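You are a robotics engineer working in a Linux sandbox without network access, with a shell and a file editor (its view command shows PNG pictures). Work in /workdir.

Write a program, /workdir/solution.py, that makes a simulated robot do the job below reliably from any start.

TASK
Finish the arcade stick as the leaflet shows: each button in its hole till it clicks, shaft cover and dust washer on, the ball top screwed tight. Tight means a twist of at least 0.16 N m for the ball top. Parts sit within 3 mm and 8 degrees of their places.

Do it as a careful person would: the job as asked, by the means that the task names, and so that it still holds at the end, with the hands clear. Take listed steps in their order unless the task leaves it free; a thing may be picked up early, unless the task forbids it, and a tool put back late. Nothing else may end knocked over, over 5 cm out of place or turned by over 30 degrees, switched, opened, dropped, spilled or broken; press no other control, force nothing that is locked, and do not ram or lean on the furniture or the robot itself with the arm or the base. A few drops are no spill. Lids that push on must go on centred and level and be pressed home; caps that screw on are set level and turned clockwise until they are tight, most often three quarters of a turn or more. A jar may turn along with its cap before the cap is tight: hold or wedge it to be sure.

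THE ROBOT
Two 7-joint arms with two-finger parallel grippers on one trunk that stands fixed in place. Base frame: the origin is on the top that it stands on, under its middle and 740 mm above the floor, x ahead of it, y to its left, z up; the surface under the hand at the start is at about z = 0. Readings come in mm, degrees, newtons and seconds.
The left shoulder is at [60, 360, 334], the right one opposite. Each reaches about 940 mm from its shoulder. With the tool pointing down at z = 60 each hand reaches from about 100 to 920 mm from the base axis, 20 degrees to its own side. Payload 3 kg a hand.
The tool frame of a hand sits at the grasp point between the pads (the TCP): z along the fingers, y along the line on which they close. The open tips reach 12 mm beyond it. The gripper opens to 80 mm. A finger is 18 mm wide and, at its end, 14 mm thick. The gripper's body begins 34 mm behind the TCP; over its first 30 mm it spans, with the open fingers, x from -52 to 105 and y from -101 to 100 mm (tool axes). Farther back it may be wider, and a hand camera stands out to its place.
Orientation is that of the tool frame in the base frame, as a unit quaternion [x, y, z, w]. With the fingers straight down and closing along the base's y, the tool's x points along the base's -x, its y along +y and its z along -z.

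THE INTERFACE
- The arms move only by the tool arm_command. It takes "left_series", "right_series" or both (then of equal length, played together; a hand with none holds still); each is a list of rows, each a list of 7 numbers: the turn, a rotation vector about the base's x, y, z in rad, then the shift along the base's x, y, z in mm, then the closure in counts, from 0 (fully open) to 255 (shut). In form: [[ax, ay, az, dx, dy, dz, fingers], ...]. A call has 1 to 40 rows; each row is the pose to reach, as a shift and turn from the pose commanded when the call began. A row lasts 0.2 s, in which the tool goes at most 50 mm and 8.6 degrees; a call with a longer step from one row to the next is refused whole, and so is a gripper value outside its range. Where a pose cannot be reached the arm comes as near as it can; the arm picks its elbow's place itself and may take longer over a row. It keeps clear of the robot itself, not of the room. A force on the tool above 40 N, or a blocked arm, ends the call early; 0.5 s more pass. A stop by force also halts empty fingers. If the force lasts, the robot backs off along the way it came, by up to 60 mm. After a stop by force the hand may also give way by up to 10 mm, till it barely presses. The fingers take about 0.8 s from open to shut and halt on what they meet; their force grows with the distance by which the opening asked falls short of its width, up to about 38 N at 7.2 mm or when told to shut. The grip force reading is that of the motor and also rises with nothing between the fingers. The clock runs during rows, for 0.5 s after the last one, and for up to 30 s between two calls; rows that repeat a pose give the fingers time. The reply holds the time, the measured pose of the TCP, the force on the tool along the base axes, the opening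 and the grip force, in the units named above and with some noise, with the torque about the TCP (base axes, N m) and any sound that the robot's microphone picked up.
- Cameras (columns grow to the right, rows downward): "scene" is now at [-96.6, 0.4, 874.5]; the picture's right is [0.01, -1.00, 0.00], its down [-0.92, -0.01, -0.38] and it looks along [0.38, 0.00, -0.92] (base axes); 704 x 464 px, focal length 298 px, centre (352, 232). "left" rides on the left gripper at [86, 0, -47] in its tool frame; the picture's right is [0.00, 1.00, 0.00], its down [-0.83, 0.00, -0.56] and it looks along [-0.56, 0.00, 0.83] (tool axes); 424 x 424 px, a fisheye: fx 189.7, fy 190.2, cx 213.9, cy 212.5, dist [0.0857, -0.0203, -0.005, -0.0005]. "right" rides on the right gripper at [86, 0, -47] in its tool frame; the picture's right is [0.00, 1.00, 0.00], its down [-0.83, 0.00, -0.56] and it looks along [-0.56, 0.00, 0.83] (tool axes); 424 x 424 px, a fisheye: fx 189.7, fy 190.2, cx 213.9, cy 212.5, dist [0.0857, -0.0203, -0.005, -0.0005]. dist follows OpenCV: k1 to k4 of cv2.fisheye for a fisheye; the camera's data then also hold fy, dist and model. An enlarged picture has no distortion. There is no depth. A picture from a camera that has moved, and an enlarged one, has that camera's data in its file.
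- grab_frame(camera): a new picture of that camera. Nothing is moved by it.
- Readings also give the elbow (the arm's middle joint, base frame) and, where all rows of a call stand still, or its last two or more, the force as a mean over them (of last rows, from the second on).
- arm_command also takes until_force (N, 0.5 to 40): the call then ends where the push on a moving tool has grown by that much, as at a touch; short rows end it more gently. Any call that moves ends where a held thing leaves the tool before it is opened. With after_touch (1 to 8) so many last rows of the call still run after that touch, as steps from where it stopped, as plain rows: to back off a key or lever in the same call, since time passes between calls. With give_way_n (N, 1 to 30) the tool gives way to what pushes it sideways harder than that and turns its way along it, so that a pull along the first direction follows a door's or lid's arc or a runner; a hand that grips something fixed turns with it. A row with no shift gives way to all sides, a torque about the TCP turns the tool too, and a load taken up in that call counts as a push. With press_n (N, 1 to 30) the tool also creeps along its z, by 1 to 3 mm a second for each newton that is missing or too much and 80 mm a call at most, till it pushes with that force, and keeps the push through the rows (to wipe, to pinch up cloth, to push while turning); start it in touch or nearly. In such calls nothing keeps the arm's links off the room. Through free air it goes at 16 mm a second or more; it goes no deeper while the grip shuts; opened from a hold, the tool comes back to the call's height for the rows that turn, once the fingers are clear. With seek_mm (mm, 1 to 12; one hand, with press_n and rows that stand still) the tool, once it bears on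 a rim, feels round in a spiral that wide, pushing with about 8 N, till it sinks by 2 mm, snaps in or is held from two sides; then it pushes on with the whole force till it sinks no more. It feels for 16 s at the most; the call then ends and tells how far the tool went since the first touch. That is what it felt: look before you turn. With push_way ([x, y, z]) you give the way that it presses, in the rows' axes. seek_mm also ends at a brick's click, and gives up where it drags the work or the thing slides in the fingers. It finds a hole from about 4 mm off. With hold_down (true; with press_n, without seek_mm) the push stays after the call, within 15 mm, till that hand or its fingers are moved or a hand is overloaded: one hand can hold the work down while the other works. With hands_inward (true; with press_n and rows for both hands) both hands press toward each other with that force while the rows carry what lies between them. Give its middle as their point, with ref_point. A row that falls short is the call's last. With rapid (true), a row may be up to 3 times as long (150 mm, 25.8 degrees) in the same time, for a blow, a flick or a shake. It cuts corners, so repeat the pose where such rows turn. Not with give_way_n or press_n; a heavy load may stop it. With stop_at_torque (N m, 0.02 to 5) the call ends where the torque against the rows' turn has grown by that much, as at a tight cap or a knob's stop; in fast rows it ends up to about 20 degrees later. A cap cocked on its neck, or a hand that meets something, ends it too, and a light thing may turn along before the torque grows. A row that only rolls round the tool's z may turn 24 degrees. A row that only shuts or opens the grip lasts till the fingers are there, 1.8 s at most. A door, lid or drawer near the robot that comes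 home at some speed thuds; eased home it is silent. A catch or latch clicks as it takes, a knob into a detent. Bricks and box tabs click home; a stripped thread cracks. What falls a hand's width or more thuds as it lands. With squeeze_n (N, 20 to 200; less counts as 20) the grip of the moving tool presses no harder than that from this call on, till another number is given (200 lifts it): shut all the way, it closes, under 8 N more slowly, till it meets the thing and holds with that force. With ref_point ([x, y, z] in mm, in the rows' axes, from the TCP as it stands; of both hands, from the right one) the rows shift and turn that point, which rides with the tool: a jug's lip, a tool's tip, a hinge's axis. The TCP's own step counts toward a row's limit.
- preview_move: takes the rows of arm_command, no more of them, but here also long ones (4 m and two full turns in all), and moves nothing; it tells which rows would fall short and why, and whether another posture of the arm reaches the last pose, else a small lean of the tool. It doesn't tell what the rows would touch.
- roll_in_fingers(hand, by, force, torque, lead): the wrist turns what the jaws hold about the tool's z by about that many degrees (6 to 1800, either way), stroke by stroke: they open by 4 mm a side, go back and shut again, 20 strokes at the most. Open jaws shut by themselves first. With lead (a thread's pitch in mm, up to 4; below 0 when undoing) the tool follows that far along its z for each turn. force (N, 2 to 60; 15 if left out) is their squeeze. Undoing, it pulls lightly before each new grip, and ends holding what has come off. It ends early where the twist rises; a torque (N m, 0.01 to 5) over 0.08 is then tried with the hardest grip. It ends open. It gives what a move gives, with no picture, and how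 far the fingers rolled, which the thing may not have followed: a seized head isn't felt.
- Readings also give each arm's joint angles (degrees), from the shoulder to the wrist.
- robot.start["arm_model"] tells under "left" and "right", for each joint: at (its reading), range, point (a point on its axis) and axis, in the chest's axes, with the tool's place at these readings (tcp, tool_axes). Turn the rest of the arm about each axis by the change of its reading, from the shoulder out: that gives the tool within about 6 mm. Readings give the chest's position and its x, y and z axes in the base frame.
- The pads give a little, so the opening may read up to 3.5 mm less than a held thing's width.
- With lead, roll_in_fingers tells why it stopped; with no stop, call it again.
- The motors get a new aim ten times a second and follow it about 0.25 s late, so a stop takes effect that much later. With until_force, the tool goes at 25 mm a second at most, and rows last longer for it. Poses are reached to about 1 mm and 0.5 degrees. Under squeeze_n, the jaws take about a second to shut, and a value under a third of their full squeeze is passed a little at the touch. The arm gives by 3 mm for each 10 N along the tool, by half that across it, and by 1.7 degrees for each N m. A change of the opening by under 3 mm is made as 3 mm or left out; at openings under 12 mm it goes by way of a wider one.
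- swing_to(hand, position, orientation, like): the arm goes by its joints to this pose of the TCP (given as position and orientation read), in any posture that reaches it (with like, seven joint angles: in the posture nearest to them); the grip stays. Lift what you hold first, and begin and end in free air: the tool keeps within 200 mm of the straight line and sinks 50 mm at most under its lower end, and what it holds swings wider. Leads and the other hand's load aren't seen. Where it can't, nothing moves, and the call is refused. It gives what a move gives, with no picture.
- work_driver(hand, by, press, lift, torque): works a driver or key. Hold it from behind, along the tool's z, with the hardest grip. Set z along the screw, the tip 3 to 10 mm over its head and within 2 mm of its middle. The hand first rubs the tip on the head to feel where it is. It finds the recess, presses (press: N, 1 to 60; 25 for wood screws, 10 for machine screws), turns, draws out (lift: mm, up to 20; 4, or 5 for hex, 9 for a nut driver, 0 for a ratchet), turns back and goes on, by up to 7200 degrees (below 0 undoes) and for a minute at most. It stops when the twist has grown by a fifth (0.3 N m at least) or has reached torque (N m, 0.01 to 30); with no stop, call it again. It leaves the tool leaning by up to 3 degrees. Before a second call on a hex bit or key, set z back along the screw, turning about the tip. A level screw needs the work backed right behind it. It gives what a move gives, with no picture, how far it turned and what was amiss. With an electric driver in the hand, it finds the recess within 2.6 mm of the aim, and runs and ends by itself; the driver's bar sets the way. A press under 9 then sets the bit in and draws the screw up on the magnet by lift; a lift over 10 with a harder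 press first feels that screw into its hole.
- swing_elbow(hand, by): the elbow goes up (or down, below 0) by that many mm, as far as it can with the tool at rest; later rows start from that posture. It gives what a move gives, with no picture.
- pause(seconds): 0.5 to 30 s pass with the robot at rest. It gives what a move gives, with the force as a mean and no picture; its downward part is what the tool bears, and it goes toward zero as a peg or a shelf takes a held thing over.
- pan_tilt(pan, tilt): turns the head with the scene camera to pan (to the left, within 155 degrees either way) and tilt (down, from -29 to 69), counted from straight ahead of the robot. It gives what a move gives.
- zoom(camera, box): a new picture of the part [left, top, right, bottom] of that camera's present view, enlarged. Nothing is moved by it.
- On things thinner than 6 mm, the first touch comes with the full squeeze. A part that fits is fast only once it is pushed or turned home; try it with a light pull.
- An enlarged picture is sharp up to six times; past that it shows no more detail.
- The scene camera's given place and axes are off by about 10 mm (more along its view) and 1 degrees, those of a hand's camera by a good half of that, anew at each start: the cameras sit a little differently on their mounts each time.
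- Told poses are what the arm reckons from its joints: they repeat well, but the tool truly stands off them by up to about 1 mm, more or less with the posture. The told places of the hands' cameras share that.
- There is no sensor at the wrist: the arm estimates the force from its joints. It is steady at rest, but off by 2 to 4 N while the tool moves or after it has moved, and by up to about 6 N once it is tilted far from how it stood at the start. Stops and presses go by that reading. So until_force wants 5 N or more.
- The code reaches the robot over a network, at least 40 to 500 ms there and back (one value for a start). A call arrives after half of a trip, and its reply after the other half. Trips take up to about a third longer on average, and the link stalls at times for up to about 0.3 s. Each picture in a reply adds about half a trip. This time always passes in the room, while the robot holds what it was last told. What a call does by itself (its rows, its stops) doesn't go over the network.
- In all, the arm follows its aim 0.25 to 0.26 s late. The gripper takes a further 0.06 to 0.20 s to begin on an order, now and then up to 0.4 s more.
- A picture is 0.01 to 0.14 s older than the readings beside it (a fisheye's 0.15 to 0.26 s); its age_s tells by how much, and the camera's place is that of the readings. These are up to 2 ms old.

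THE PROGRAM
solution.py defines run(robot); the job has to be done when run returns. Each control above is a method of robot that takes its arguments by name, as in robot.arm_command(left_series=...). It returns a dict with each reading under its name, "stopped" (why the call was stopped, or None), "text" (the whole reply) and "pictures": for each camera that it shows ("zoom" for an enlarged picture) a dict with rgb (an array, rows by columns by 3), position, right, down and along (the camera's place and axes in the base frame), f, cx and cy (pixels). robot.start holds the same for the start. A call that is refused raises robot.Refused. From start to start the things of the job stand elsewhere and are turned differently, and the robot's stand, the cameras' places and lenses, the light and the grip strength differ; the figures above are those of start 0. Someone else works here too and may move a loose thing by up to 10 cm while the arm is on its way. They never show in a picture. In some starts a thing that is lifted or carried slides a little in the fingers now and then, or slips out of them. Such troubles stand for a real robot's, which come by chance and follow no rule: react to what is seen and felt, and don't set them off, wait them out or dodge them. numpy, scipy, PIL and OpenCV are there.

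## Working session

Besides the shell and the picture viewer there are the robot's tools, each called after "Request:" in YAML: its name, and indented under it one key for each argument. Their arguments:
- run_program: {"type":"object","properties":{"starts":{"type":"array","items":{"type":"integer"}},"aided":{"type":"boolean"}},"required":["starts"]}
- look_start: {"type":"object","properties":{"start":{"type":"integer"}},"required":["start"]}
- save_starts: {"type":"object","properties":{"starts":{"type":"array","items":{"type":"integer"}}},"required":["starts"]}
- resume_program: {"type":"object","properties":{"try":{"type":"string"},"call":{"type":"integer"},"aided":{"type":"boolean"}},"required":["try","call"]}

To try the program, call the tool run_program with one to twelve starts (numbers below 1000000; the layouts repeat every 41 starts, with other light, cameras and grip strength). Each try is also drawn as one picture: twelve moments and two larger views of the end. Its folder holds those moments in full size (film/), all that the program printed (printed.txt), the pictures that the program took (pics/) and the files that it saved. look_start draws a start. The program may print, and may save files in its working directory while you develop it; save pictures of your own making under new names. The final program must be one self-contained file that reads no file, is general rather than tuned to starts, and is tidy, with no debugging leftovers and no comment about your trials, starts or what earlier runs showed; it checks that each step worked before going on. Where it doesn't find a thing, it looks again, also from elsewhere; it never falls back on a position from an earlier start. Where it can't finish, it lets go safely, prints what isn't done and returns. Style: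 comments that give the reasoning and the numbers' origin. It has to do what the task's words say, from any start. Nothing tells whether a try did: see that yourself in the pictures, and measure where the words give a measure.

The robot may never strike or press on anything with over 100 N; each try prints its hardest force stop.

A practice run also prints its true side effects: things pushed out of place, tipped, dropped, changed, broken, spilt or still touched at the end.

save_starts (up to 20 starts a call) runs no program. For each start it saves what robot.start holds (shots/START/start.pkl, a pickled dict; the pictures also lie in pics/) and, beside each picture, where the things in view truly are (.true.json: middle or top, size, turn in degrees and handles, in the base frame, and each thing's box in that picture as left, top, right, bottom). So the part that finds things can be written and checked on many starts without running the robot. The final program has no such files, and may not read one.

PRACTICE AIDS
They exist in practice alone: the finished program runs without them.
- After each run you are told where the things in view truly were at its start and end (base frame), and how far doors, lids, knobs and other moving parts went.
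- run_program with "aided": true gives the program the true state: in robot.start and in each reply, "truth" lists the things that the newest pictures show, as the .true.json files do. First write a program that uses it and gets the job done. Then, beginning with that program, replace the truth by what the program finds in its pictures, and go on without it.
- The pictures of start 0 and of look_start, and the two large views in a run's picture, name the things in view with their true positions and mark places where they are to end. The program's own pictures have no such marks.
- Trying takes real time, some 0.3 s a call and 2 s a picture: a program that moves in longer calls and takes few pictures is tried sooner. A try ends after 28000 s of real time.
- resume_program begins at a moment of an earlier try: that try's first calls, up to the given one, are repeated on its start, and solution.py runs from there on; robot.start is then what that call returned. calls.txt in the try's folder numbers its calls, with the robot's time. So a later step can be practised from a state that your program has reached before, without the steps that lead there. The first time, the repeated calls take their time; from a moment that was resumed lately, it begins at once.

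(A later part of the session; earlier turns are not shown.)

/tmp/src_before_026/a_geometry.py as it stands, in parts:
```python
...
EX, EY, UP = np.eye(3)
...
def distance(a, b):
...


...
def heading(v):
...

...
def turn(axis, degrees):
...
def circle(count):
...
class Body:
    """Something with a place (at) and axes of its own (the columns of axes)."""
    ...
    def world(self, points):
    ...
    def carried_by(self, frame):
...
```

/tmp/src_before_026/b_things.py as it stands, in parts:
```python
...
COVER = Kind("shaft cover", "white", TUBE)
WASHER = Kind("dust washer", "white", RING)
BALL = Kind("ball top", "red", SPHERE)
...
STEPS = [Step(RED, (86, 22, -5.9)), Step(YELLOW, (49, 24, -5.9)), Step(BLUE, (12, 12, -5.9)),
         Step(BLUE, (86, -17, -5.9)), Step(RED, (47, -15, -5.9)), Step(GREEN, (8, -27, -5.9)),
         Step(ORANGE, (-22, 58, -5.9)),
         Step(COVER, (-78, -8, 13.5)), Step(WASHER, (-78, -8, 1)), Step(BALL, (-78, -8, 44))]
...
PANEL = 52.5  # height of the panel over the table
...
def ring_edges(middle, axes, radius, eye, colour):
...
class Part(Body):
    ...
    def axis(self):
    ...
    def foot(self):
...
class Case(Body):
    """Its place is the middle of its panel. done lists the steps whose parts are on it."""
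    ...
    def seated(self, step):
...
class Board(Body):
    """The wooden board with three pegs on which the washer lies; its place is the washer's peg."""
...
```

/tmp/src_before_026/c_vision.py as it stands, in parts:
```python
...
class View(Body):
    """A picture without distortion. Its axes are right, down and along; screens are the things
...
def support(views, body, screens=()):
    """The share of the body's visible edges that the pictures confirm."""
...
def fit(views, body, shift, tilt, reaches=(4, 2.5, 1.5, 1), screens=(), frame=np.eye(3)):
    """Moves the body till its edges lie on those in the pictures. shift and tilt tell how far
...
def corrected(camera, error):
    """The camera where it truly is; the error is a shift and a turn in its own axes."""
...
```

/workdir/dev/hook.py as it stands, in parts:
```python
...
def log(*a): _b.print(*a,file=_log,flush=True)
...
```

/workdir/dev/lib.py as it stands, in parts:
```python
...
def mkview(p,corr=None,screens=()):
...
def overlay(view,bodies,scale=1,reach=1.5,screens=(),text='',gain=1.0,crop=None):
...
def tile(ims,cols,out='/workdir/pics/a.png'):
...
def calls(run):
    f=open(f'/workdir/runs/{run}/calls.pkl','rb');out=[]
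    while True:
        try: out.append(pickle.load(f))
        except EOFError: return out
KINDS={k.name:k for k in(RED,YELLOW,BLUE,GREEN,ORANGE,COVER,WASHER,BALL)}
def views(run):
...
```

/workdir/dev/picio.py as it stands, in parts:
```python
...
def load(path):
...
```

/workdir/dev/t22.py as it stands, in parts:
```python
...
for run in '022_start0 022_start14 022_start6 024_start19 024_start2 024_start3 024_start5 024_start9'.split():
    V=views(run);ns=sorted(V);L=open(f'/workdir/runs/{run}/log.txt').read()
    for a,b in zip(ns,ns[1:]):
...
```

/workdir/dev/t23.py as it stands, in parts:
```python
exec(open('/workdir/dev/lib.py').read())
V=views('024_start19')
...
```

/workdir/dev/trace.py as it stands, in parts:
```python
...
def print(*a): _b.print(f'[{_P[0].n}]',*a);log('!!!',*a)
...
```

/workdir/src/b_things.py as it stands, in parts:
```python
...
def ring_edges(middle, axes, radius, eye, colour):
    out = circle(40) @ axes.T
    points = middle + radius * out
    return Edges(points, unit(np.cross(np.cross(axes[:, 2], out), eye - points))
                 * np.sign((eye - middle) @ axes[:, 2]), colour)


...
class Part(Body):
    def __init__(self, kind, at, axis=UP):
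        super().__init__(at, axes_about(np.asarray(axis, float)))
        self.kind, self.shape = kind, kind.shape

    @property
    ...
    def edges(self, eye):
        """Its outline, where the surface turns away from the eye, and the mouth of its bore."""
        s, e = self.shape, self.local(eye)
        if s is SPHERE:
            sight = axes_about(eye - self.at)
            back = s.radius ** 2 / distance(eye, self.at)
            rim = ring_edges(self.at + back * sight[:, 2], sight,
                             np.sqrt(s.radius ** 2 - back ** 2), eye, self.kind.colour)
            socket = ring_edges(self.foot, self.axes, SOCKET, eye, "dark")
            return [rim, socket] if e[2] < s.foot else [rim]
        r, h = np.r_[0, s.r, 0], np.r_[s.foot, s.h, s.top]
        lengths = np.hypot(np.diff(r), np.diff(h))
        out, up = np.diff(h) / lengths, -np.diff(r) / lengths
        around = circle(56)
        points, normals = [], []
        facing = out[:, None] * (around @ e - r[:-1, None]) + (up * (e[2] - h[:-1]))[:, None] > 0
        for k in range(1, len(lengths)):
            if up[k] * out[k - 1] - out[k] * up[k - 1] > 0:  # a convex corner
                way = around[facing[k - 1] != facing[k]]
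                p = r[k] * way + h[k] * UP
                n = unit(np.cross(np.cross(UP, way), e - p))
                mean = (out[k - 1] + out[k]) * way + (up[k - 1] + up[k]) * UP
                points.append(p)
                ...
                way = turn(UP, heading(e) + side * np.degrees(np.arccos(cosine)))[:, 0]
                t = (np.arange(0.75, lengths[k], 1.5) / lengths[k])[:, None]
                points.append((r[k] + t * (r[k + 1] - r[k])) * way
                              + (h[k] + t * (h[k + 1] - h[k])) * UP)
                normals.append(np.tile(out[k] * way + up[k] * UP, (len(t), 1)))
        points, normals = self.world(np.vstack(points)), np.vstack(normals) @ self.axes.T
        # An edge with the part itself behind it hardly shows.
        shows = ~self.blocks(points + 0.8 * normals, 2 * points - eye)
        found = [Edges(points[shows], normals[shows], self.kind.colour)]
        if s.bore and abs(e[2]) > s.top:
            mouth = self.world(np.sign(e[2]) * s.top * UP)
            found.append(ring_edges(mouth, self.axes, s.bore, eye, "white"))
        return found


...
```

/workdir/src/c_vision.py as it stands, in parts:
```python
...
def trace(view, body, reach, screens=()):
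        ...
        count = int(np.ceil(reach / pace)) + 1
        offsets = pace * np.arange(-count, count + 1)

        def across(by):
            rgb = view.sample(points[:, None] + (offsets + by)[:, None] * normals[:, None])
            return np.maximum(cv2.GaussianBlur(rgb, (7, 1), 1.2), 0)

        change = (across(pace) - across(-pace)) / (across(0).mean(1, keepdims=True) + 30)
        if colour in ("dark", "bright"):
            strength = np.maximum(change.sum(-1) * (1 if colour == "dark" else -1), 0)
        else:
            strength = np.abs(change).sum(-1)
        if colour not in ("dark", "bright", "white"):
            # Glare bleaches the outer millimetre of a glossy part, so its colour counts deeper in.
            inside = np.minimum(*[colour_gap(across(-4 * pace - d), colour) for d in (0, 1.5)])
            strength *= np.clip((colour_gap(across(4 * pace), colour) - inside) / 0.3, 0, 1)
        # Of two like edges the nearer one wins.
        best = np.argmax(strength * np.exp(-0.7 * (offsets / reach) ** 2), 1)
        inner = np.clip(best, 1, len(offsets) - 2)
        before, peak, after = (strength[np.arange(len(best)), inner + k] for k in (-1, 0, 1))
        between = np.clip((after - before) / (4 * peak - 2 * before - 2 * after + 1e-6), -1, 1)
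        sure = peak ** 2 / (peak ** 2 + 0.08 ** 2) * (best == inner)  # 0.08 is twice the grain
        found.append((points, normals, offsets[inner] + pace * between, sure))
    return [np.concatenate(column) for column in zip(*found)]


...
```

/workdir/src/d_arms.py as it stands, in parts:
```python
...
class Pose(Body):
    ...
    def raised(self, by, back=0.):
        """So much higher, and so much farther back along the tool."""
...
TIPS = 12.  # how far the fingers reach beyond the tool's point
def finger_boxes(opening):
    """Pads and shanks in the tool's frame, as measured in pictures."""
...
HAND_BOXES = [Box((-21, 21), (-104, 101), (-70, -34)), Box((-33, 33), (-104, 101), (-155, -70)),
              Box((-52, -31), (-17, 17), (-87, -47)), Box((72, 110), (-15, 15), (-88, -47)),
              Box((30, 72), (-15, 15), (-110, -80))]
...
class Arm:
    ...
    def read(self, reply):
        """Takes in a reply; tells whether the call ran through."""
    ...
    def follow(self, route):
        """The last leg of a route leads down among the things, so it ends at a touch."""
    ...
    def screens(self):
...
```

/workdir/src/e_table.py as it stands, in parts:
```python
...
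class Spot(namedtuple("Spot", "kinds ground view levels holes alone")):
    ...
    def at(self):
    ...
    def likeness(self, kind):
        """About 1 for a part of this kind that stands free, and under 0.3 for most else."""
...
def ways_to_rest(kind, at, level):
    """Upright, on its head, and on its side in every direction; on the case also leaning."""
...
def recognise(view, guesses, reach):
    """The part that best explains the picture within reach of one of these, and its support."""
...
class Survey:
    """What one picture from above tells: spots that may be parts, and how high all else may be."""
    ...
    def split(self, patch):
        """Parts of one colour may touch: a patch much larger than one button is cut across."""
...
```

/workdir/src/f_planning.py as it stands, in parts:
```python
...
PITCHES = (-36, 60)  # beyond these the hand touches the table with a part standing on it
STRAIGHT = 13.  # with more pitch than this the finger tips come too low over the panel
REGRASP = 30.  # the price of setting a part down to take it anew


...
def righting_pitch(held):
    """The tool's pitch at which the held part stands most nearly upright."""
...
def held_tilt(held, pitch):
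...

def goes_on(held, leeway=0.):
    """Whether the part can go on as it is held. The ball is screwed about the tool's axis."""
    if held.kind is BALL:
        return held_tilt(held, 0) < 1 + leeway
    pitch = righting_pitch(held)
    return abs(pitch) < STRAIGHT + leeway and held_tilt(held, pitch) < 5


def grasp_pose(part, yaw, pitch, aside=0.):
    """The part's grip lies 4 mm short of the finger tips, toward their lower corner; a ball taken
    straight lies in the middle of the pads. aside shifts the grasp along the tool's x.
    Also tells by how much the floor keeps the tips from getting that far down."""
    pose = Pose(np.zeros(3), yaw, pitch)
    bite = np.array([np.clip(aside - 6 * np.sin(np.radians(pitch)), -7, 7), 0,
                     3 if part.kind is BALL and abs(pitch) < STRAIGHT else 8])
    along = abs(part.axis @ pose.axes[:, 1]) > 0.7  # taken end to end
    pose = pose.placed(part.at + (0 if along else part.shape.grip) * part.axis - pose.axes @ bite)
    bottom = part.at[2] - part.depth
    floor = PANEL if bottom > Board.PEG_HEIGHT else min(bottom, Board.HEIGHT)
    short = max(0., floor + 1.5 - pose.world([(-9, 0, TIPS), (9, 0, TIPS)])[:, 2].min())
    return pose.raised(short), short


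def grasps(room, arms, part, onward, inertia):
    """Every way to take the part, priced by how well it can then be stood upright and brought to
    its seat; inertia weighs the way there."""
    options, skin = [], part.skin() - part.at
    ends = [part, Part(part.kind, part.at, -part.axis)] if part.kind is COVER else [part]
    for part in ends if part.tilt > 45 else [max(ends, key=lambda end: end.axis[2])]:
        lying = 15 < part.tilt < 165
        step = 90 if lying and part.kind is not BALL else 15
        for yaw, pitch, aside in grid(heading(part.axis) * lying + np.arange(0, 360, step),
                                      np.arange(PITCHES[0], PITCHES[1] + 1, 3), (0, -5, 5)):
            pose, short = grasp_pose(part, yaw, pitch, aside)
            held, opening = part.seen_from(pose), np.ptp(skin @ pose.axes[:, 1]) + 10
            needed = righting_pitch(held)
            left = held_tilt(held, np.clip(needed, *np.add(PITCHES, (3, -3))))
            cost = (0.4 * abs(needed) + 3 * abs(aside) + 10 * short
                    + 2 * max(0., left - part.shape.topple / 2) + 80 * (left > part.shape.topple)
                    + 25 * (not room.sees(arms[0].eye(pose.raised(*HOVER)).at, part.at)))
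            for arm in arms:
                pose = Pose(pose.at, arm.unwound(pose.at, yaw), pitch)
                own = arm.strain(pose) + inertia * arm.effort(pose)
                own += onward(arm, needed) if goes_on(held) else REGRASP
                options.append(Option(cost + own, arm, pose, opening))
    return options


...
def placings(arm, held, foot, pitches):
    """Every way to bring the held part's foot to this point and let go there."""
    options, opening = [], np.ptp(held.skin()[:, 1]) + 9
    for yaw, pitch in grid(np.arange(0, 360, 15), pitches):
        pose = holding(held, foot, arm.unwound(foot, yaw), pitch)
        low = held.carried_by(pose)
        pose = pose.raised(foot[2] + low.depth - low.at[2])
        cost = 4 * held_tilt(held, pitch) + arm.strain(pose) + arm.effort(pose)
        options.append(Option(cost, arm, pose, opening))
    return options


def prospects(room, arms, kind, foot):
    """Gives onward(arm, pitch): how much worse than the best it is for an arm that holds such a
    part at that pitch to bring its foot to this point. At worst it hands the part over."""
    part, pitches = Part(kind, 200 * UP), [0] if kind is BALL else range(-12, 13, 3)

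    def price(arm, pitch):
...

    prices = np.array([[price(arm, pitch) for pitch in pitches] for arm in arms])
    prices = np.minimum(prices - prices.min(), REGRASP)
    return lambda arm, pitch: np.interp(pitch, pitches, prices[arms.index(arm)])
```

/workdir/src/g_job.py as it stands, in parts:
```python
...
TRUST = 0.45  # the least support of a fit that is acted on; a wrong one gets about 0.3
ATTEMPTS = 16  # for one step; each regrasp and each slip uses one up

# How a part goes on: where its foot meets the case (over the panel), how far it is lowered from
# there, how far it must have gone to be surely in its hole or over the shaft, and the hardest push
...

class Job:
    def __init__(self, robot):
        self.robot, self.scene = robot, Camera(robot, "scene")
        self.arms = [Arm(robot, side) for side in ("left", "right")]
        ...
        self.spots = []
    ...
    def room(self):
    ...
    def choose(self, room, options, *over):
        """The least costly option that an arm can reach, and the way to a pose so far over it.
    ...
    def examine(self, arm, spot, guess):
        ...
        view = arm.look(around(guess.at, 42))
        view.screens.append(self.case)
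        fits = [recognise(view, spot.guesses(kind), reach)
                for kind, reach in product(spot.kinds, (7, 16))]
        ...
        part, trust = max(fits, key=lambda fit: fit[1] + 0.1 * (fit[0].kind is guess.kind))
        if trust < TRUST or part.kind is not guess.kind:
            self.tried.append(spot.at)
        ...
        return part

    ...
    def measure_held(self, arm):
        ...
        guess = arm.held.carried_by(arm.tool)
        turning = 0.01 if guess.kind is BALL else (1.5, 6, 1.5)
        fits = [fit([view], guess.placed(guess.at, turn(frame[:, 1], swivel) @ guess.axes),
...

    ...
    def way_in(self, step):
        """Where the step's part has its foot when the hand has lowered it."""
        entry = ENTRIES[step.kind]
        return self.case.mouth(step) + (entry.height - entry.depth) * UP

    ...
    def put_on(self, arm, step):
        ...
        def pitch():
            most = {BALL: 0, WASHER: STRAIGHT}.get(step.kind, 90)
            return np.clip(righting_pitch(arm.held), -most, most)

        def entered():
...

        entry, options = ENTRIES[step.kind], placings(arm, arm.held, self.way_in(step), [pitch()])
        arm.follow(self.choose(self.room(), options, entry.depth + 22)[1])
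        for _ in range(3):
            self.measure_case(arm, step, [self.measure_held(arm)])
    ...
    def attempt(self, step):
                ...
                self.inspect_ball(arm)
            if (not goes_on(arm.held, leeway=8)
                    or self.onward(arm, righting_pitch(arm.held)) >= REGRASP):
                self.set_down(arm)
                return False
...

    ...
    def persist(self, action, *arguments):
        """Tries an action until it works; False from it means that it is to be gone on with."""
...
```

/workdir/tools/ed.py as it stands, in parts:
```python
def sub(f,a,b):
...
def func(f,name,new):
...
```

View /workdir/pics/a.png

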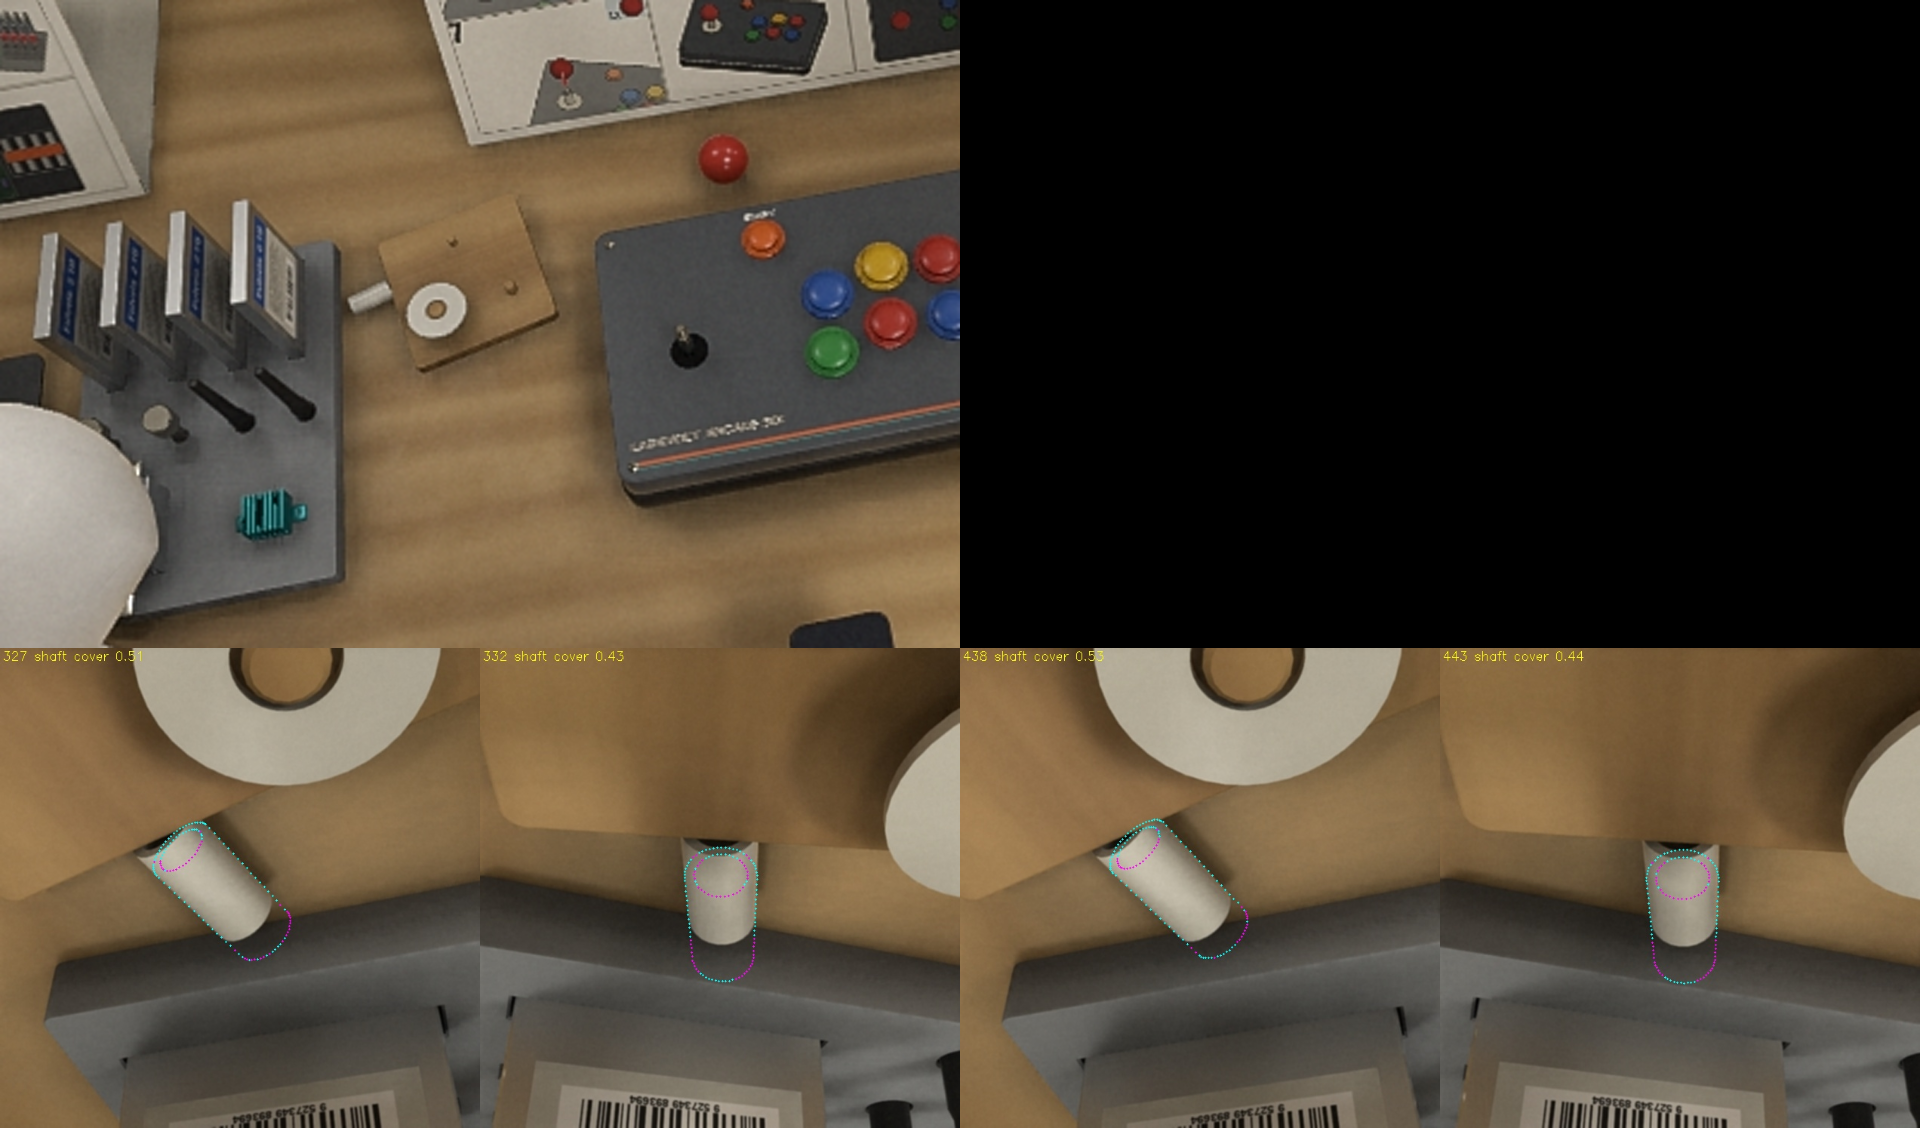

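```bash
cd /workdir && cat > dev/mkwhite.py <<'EOF'
exec(open('/workdir/dev/lib.py').read())
import re,os
S=[]
for run in sorted(os.listdir('/workdir/runs')):
    if run[:3] not in sys.argv[1:]: continue
    try: V=views(run);L=open(f'/workdir/runs/{run}/log.txt').read().split('\n')
    except Exception as e: continue
    n=0;board=None;spot=None;last=[]
    for l in L:
        m=re.match(r'  \[(\d+)\] zoom',l)
        if m: n=int(m[1])
        if l.startswith('LOCATE'): spot=np.array(l[8:l.index(']')].split(),float);lev=eval(l[l.rindex('['):])
        if n not in V: continue
        d=V[n]
        for tag in('EXAMINE','HELD','SEATED'):
            if l.startswith(tag) and d['done'] in(7,8):
                kind=STEPS[d['done']].kind;tr=[o for o in d['truth'] if kind.name in o['name']]
                pb=[o for o in d['truth'] if 'peg board' in o['name']]
                S.append(dict(run=run,n=n,tag=tag,kind=kind.name,rgb=d['rgb'],at=d['at'],axes=d['axes'],f=d['f'],c=d['c'],tool=(d['tool'].at,d['tool'].axes),opening=d['opening'],case=(d['case'].at,heading(d['case'].axes[:,0]),d['done']),truth=tr,board=pb,spot=spot,lev=lev,held=d['arms'][['left','right'].index(d['side'])][2]))
pickle.dump(S,open('/tmp/white.pkl','wb'));print(len(S),[(t,sum(s['tag']==t for s in S)) for t in('EXAMINE','HELD','SEATED')])
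print(S[0]['truth'],S[0]['board'])
EOF
python3 dev/mkwhite.py 022 024 026; grep -n '"white"' src/*.py
```

```text
src/b_things.py:39:COVER = Kind("shaft cover", "white", TUBE)
src/b_things.py:40:WASHER = Kind("dust washer", "white", RING)
src/b_things.py:42:STICK = Kind("shaft", "white", SHAFT)
src/b_things.py:151:            found.append(ring_edges(mouth, self.axes, s.bore, eye, "white"))
src/b_things.py:217:        return [line_edges(a, b, np.cross(b - a, UP), eye, "white")
src/c_vision.py:6:COLOURS = [("table", 0.25, 0.42), ("table", 0.30, 0.58), ("white", 0.02, 0.02),
src/c_vision.py:7:           ("white", 0.10, 0.12), ("teal", -0.7, 0.0), ("red", 1.0, 0.2), ("red", 1.0, 0.48),
src/c_vision.py:94:        if colour not in ("dark", "bright", "white"):
src/e_table.py:80:    panel = seen & (name_colours(rgb) == "white") & (grey < 1.5 * usual)Traceback (most recent call last):
  File "/workdir/dev/mkwhite.py", line 12, in <module>
    if l.startswith('LOCATE'): spot=np.array(l[8:l.index(']')].split(),float);lev=eval(l[l.rindex('['):])
                                                                                  ~~~~^^^^^^^^^^^^^^^^^^^
  File "<string>", line 1
    [171.24   6.72  14.5 ] 1.24 alone 1.0 (0, 10.0)
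     ^^^^^^^^^^^^^
SyntaxError: invalid syntax. Perhaps you forgot a comma?
```

```bash
cd /workdir && sed -i "s/lev=eval(l\[l.rindex('\['):\])/lev=eval(l.split('alone ')[1].split(' ',1)[1])/" dev/mkwhite.py && python3 dev/mkwhite.py 022 024 026 && cat > dev/t24.py <<'EOF'
exec(open('/workdir/dev/lib.py').read())
S=pickle.load(open('/tmp/white.pkl','rb'));ims=[];out={}
for s in S:
    tool=Body(*s['tool']);case=Case(s['case'][0],s['case'][1],STEPS[:s['case'][2]]);kind=KINDS[s['kind']]
    v=View(s['rgb'].astype(np.float32),s['at'],s['axes'],s['f'],s['c'],[b.carried_by(tool) for b in finger_boxes(s['opening'])+HAND_BOXES[:1]])
    tr=np.array(s['truth'][0]['centre']) if s['truth'] else np.array([1e3,0,0])
    if s['tag']=='EXAMINE':
        v.screens.append(case)
        if s['run'].endswith('start17'): v.screens.append(Board([332.4,224.3,0],turn(UP,-77)))
        lev=list(s['lev']);sp=s['spot']
        g=[p for l in lev for p in ways_to_rest(kind,sp,l)]
        p,t=max((recognise(v,g,r) for r in(7,16)),key=lambda x:x[1]);real=distance(sp[:2],tr[:2])<20
        key='EX '+kind.name+(' true' if real else ' false');sc=[]
    elif s['tag']=='HELD':
        g=Part(kind,s['held'][1],s['held'][2][:,2]).carried_by(tool);p=fit([v],g,(5,1,5),(1.5,6,1.5),(6,4,2.5,1.5,1,1),frame=tool.axes);t=support([v],p);key='HELD '+kind.name;real=True;sc=[]
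    else:
        st=STEPS[s['case'][2]];g=case.seated(st);sc=[case];play=1.2 if kind is WASHER else .4
        p=max((fit([v],g,(play,play,8),1,r,sc) for r in((2,1,1),(6,4,2,1,1))),key=lambda p:support([v],p,sc));t=support([v],p,sc);key='SEAT '+kind.name;real=True
    out.setdefault(key,[]).append(f"{t:.2f}"+(f"/{distance(p.at,tr):.1f}" if real else ''))
    if key.startswith(sys.argv[1]): ims.append(overlay(v,[p],1,crop=190,screens=sc,text=f"{s['run'][4:]} {s['n']} {t:.2f}"))
for k,o in sorted(out.items()): print(k,*o)
tile(ims[:50],10)
EOF
python3 dev/t24.py "EX shaft"
```

```text
96 [('EXAMINE', 50), ('HELD', 22), ('SEATED', 24)]
[{'name': 'shaft cover', 'centre': [296.0, 224.0, 14.0], 'size': [13.0, 13.0, 27.0], 'yaw': -127.0, 'tilt': 0, 'foot_top_z': [0.0, 27.0]}] [{'name': 'peg board', 'centre': [408.0, 204.0, 13.0], 'size': [96.0, 100.0, 26.0], 'yaw': -93.0, 'tilt': 0, 'foot_top_z': [0.0, 26.0]}]
EX dust washer true 0.92/0.2 0.94/0.8 0.92/1.3 0.95/1.2 0.95/0.8 0.96/0.6 0.92/1.1 0.97/0.1 0.95/0.3 0.97/0.2 0.95/0.3 0.93/0.4
EX shaft cover false 0.44 0.55 0.59 0.23 0.41 0.37 0.54 0.61 0.64 0.52 0.69 0.55 0.76 0.63 0.69 0.34 0.44 0.52 0.45 0.53 0.40
EX shaft cover true 0.84/0.9 0.86/1.3 0.83/0.7 0.76/1.1 0.79/1.3 0.79/0.9 0.85/1.1 0.81/1.5 0.82/1.7 0.90/1.1 0.95/1.4 0.92/0.9 0.95/1.3 0.82/0.9 0.76/0.8 0.81/0.9 0.81/1.2
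HELD dust washer 0.74/0.9 0.82/0.9 0.78/0.8 0.84/1.1 0.28/2.4 0.82/0.9 0.83/1.3 0.79/1.4 0.67/1.0 0.82/0.5 0.81/0.4
HELD shaft cover 0.80/0.8 0.75/2.2 0.72/0.6 0.76/0.7 0.73/1.7 0.65/1.3 0.69/1.2 0.86/1.1 0.74/2.5 0.78/0.8 0.65/0.8
SEAT dust washer 0.85/1.1 0.81/0.5 0.83/1.0 0.78/1.0 0.77/1.0 0.84/1.0 0.82/1.0 0.81/0.8 0.91/1.2 0.82/0.7 0.80/0.6 0.83/0.3 0.78/0.5
SEAT shaft cover 0.94/1.3 0.91/0.6 0.87/1.3 0.90/1.0 0.94/1.1 0.85/0.3 0.93/1.5 0.80/0.5 0.91/0.7 0.87/1.8 0.85/1.1
```

```bash
cd /workdir && cat > /tmp/e3.py <<'EOF'
exec(open('/workdir/tools/ed.py').read())
sub(B,'found.append(ring_edges(mouth, self.axes, s.bore, eye, "white"))','found.append(ring_edges(mouth, self.axes, s.bore, eye, "dark"))')
sub(B,'np.cross(b - a, UP), eye, "white")','np.cross(b - a, UP), eye, "any")')
sub(C,'''        if colour in ("dark", "bright"):
            strength = np.maximum(change.sum(-1) * (1 if colour == "dark" else -1), 0)
        else:
            strength = np.abs(change).sum(-1)
        if colour not in ("dark", "bright", "white"):
''','''        strength = np.abs(change).sum(-1)
        if colour in ("dark", "bright"):
            strength = np.maximum(change.sum(-1) * (1 if colour == "dark" else -1), 0)
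        elif colour == "white":  # even in its shade it has more blue than the wood or the panel
            strength = np.maximum(-3 * change[..., 2], 0)
        elif colour != "any":
''')
EOF
python3 /tmp/e3.py; python3 dev/t24.py "EX shaft"
```

```text
EX dust washer true 0.93/0.2 0.94/0.8 0.93/1.3 0.95/1.2 0.95/0.8 0.96/0.6 0.93/1.1 0.97/0.1 0.95/0.3 0.97/0.2 0.95/0.3 0.93/0.4
EX shaft cover false 0.21 0.24 0.47 0.25 0.46 0.47 0.41 0.45 0.35 0.39 0.48 0.42 0.61 0.44 0.63 0.20 0.47 0.20 0.36 0.21 0.22
EX shaft cover true 0.88/1.0 0.89/1.3 0.87/0.7 0.68/1.0 0.81/1.3 0.85/0.9 0.89/1.1 0.86/1.6 0.88/1.7 0.88/0.8 0.95/1.4 0.88/0.8 0.94/1.3 0.87/1.0 0.79/0.7 0.88/0.9 0.85/1.3
HELD dust washer 0.65/0.9 0.72/1.0 0.73/0.8 0.80/1.1 0.16/2.4 0.82/0.8 0.83/1.3 0.71/1.5 0.65/1.2 0.80/0.5 0.58/0.5
HELD shaft cover 0.83/1.8 0.82/2.2 0.51/0.3 0.82/0.8 0.81/1.5 0.45/0.9 0.74/1.3 0.90/1.1 0.59/1.5 0.74/0.6 0.56/2.6
SEAT dust washer 0.86/1.3 0.78/0.5 0.84/1.0 0.78/1.0 0.78/1.0 0.82/1.0 0.83/1.0 0.79/0.8 0.91/1.2 0.82/0.7 0.79/0.6 0.82/0.3 0.78/0.5
SEAT shaft cover 0.93/1.3 0.91/0.6 0.89/1.3 0.89/1.0 0.94/1.1 0.75/0.4 0.92/1.5 0.74/0.5 0.88/0.7 0.86/1.8 0.84/1.1
```

View /workdir/pics/a.png

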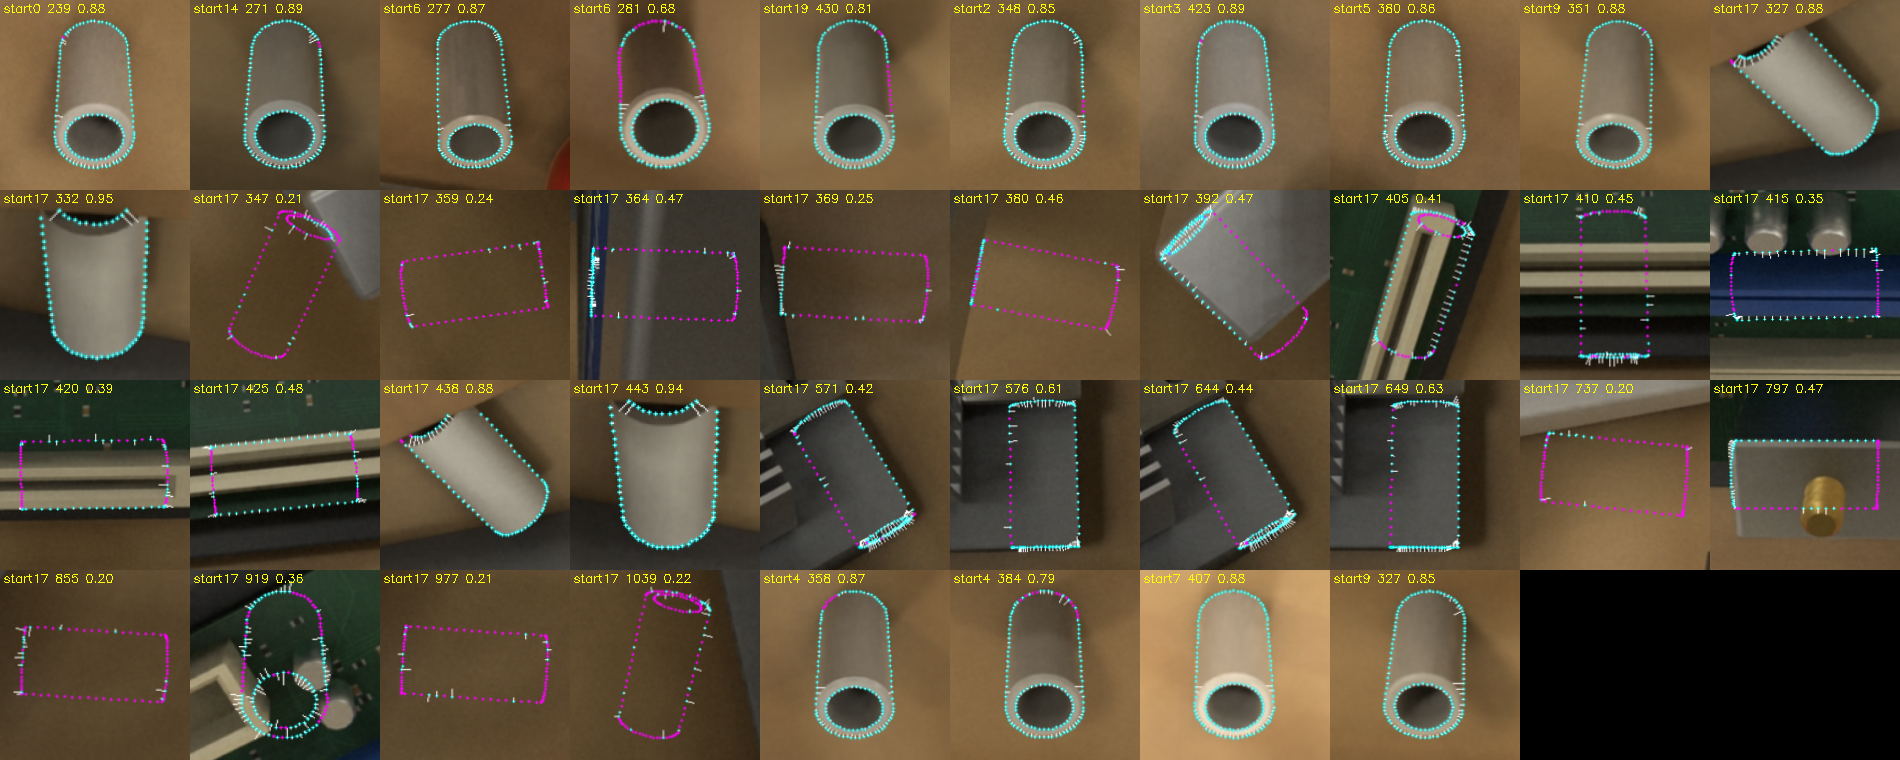

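```bash
cd /workdir && cat > /tmp/e4.py <<'EOF'
exec(open('/workdir/tools/ed.py').read())
sub(B,'''    out = circle(40) @ axes.T
''','''    out = circle(40 if radius > 6 else 24) @ axes.T
''')
sub(B,'''        around = circle(56)
''','''        around = circle(56 if s.radius > 10 else 24)  # points about as dense as along its sides
''')
sub(B,'''        self.kind, self.shape = kind, kind.shape
''','''        self.kind, self.shape, self.colour = kind, kind.shape, kind.colour
''')
sub(B,'back ** 2), eye, self.kind.colour)','back ** 2), eye, self.colour)')
sub(B,'normals[shows], self.kind.colour)]','normals[shows], self.colour)]')
sub(B,'s.bore, eye, "dark"))','''s.bore, eye,
                                    "dark" if self.colour == "white" else "any"))''')
sub(G,'''        turning = 0.01 if guess''','''        if guess.colour == "white":
            guess.colour = "any"  # what lies behind it may now be lighter as well as darker
        turning = 0.01 if guess''')
sub(G,'''        view.screens.append(self.case)
''','''        view.screens += [self.case, self.board] if self.board else [self.case]
''')
EOF
python3 /tmp/e4.py; sed -i "s/.carried_by(tool);p=fit/.carried_by(tool);g.colour='any';p=fit/" dev/t24.py; python3 dev/t24.py "EX shaft"
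cat > dev/t25.py <<'EOF'
# likeness of white spots in the scene views of the saved runs, against the truth
exec(open('/workdir/dev/lib.py').read())
import re,os
for run in sorted(os.listdir('/workdir/runs')):
    if run[:3] not in sys.argv[1:]: continue
    C=calls(run);L=open(f'/workdir/runs/{run}/log.txt').read()
    m=[l for l in L.split('\n') if l.startswith('CALIB')][-1];g=re.findall(r'\[([^\[\]]*)\] ?(-?[\d.]+)?',m)
    err=np.r_[np.array(g[0][0].split(),float),np.radians(np.array(g[1][0].split(),float))];case=Case(np.array(g[2][0].split(),float),float(g[2][1]),[])
    z=[c[2] for c in C if c[0]=='zoom' and c[1]['camera']=='scene'][3]
    v=corrected(mkview(z['pictures']['zoom']),err);T=[o for c in C[:200] for o in (c[2].get('truth') or []) if o['name'] in('shaft cover','dust washer')]
    s=Survey(v,case,None);out=[]
    for sp in s.spots:
        k=sp.kinds[0]
        if k.colour=='white':
            real=any(o['name']==k.name and distance(o['centre'][:2],sp.at[:2])<15 for o in T)
            l=sp.likeness(k)
            if real or l>.15: out.append(f"{'*' if real else ''}{k.name[:3]}({sp.at[0]:.0f},{sp.at[1]:.0f}) {l:.2f}/{sp.alone:.2f}")
    print(run,*out)
EOF
python3 dev/t25.py 022 024 026
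```

```text
EX dust washer true 0.93/0.2 0.94/0.8 0.93/1.3 0.95/1.2 0.95/0.8 0.96/0.6 0.93/1.1 0.97/0.1 0.95/0.3 0.97/0.2 0.95/0.3 0.93/0.4
EX shaft cover false 0.24 0.23 0.44 0.25 0.42 0.45 0.44 0.43 0.48 0.35 0.57 0.46 0.60 0.46 0.62 0.31 0.46 0.23 0.38 0.20 0.22
EX shaft cover true 0.89/0.9 0.90/1.2 0.88/0.6 0.60/0.9 0.79/1.3 0.85/0.8 0.90/1.0 0.85/1.5 0.88/1.6 0.91/0.8 0.93/1.3 0.90/0.9 0.93/1.3 0.89/0.9 0.81/0.6 0.88/0.8 0.86/1.1
HELD dust washer 0.74/0.9 0.82/0.9 0.78/0.8 0.84/1.1 0.28/2.4 0.82/0.9 0.83/1.3 0.79/1.4 0.67/1.0 0.82/0.5 0.81/0.4
HELD shaft cover 0.80/1.7 0.74/1.3 0.68/0.3 0.79/0.8 0.72/1.2 0.65/0.7 0.72/1.2 0.83/1.0 0.73/2.0 0.74/0.5 0.69/0.8
SEAT dust washer 0.86/1.3 0.78/0.5 0.84/1.0 0.78/1.0 0.78/1.0 0.82/1.0 0.83/1.0 0.79/0.8 0.91/1.2 0.82/0.7 0.79/0.6 0.82/0.3 0.78/0.5
SEAT shaft cover 0.92/1.2 0.90/0.6 0.89/1.3 0.79/1.1 0.95/1.1 0.69/0.4 0.90/1.4 0.65/0.4 0.87/0.7 0.86/1.7 0.78/1.1
022_start0 *sha(298,225) 1.18/1.00 *dus(387,228) 2.07/1.00 sha(485,351) 0.19/0.73 sha(487,394) 0.16/0.72
022_start14 *sha(196,62) 1.44/1.00 *dus(343,271) 2.09/1.00 dus(476,522) 0.17/0.64 sha(484,402) 0.24/0.71 sha(485,445) 0.21/0.67
022_start17 *dus(335,224) 2.10/0.99 *sha(357,270) 0.57/0.74 dus(423,471) 0.18/0.72 sha(430,351) 0.18/0.71 sha(432,393) 0.19/0.72 sha(433,435) 0.17/0.68
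022_start6 *dus(295,282) 2.14/1.00 *sha(403,173) 0.99/1.00 sha(428,406) 0.19/0.67 sha(429,447) 0.18/0.69 sha(430,491) 0.25/0.67 sha(442,243) 0.18/0.69
024_start17 *dus(334,224) 2.07/0.99 *sha(356,269) 0.59/0.78 sha(426,477) 0.23/0.74 sha(428,351) 0.18/0.71 sha(430,394) 0.17/0.69 sha(430,436) 0.17/0.68
024_start19 *dus(263,235) 2.13/1.00 *sha(388,-142) 0.91/1.00 dus(417,469) 0.19/0.72 sha(425,349) 0.20/0.71 sha(427,434) 0.17/0.67 sha(427,391) 0.18/0.72
024_start2 *dus(363,282) 2.11/1.00 *sha(394,-157) 0.87/0.95 sha(481,404) 0.25/0.70 sha(482,446) 0.21/0.70 sha(483,489) 0.17/0.62
024_start3 *sha(214,149) 1.52/1.00 *dus(320,132) 2.08/1.00
024_start4 *sha(171,202) 1.02/1.00 *dus(346,295) 2.12/1.00 sha(489,405) 0.18/0.71 sha(490,447) 0.17/0.71
024_start5 *sha(191,-2) 1.55/1.00 *dus(345,172) 2.13/1.00
024_start7 *sha(238,175) 1.20/1.00 *dus(357,195) 2.13/1.00 dus(471,412) 0.18/0.70 sha(482,376) 0.21/0.68
024_start9 *dus(341,243) 2.10/1.00 *sha(460,193) 1.00/1.00 dus(482,472) 0.16/0.70 sha(489,392) 0.21/0.72 sha(492,435) 0.15/0.64
026_start17 *dus(333,224) 2.10/0.99 *sha(355,270) 0.58/0.78 sha(424,477) 0.26/0.76 sha(428,351) 0.19/0.73 sha(428,394) 0.18/0.69 sha(430,436) 0.26/0.72
026_start4 *sha(173,203) 1.08/1.00 *dus(347,295) 2.11/1.00 sha(491,405) 0.18/0.71 sha(492,447) 0.18/0.71
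026_start7 *sha(238,176) 1.33/1.00 *dus(357,195) 2.13/1.00 dus(471,413) 0.17/0.69 sha(482,377) 0.19/0.66
026_start9 *dus(340,243) 2.10/1.00 *sha(460,193) 1.04/1.00 dus(480,472) 0.16/0.68 sha(492,435) 0.17/0.68
```

```bash
cd /workdir && cat > /tmp/e5.py <<'EOF'
exec(open('/workdir/tools/ed.py').read())
sub(F,'''STRAIGHT = 13.  # with more pitch than this the finger tips come too low over the panel
REGRASP = 30.  # the price of setting a part down to take it anew
''','''STRAIGHT = 13.  # with more pitch than this the finger tips come too low over the other buttons

# How a part goes on: where its foot meets the case (over the panel), how far it is lowered from
# there, how far it must have gone to be surely in its hole or over the shaft, the hardest push for
# that, the pitches that the hand may have, and the price of setting it down to take it anew.
# A button's chamfers alone let it sink by 3.5 mm, and past 8 mm the fingers would meet its
# neighbours. The washer is hard to get off the bare table. The ball turns about the tool's axis.
Entry = namedtuple("Entry", "height depth least push pitches regrasp")
ENTRIES = {**{step.kind: Entry(0, 8, 6, 18, (-STRAIGHT, STRAIGHT), 30) for step in BUTTON_STEPS},
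           COVER: Entry(37, 37, 22, 12, (-STRAIGHT, STRAIGHT), 30),
           WASHER: Entry(37, 28, 22, 8, (-STRAIGHT, 45), 300),
           BALL: Entry(37, 9, 2, 8, (0, 0), 30)}
''')
func(F,'goes_on','''
def goes_on(held, leeway=0.):
    """Whether the part can go on as it is held."""
    if held.kind is BALL:
        return held_tilt(held, 0) < 1 + leeway
    pitch, (least, most) = righting_pitch(held), ENTRIES[held.kind].pitches
    return least - leeway < pitch < most + leeway and held_tilt(held, pitch) < 5
''')
sub(F,'if goes_on(held) else REGRASP','if goes_on(held) else ENTRIES[part.kind].regrasp')
sub(F,'''    part, pitches = Part(kind, 200 * UP), [0] if kind is BALL else range(-12, 13, 3)
''','''    part, entry = Part(kind, 200 * UP), ENTRIES[kind]
    pitches = [p for p in range(*PITCHES, 3) if entry.pitches[0] <= p <= entry.pitches[1]]
''')
sub(F,'prices.min(), REGRASP)','prices.min(), entry.regrasp)')
sub(F,'''def grasp_pose(part, yaw, pitch, aside=0.):''','''def under_floor(pose, floor):
    """How much higher the pose must be for its finger tips to clear the floor."""
    return max(0., floor + 1.5 - pose.world([(-9, 0, TIPS), (9, 0, TIPS)])[:, 2].min())


def grasp_pose(part, yaw, pitch, aside=0.):''')
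sub(F,'''    floor = PANEL if bottom > Board.PEG_HEIGHT else min(bottom, Board.HEIGHT)
    short = max(0., floor + 1.5 - pose.world([(-9, 0, TIPS), (9, 0, TIPS)])[:, 2].min())
''','''    short = under_floor(pose, PANEL if bottom > Board.PEG_HEIGHT else min(bottom, Board.HEIGHT))
''')
sub(F,'''        pose = pose.raised(foot[2] + low.depth - low.at[2])
''','''        pose = pose.raised(foot[2] + low.depth - low.at[2])
        pose = pose.raised(under_floor(pose, foot[2]))
''')
s=open(G).read();a=s.index("# How a part goes on");b=s.index("\n\nclass Job");open(G,'w').write(s[:a].rstrip('\n')+'\n'+s[b:])
sub(G,'''        """Where the step's part has its foot when the hand has lowered it."""''','''        """Where the step's part has its foot when the hand has all but lowered it."""''')
sub(G,'(entry.height - entry.depth) * UP','(entry.height - entry.depth + 1.5) * UP')
sub(G,'''            most = {BALL: 0, WASHER: STRAIGHT}.get(step.kind, 90)
            return np.clip(righting_pitch(arm.held), -most, most)
''','''            most = {BALL: 0, WASHER: 8}.get(step.kind, 90)
            return np.clip(righting_pitch(arm.held), planned - most, planned + most)
''')
sub(G,'''        entry, options = ENTRIES[step.kind], placings(arm, arm.held, self.way_in(step), [pitch()])
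        arm.follow(self.choose(self.room(), options, entry.depth + 22)[1])
''','''        entry, planned = ENTRIES[step.kind], 0 if step.kind is BALL else righting_pitch(arm.held)
        options = placings(arm, arm.held, self.way_in(step), [planned])
        arm.follow(self.choose(self.room(), options, entry.depth + 20)[1])
''')
sub(G,'''            if (not goes_on(arm.held, leeway=8)
                    or self.onward(arm, righting_pitch(arm.held)) >= REGRASP):
''','''            if (not goes_on(arm.held, leeway=8)
                    or self.onward(arm, righting_pitch(arm.held)) >= ENTRIES[step.kind].regrasp):
''')
sub(G,'''        if trust < TRUST or part.kind is not guess.kind:''','''        # Bits of the furniture pass for white parts more easily than for coloured ones.
        if trust < TRUST + 0.1 * (part.colour == "white") or part.kind is not guess.kind:''')
EOF
python3 /tmp/e5.py; cat > dev/x6.py <<'EOF'
# only the shaft steps; the buttons stay on the table
import os
def main(job):
    for a in job.arms: job.persist(job.calibrate_hand,a)
    job.persist(job.calibrate_scene)
    for step in STEPS[7:]:
        job.at_seat,job.tried,job.regrets=False,[],[]
        if not job.persist(job.attempt,step): job.persist(job.recover);break
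        job.done.append(step)
    job.persist(job.park,job.arms);print('done',len(job.done),'The arcade stick is finished.' if len(job.done)==3 else '')
EOF
sed -i 's/^ATTEMPTS = 16/ATTEMPTS = 16/' src/g_job.py; dev/build.sh dev/hook.py dev/trace.py dev/x6.py
```

```text
1850 solution.py
```

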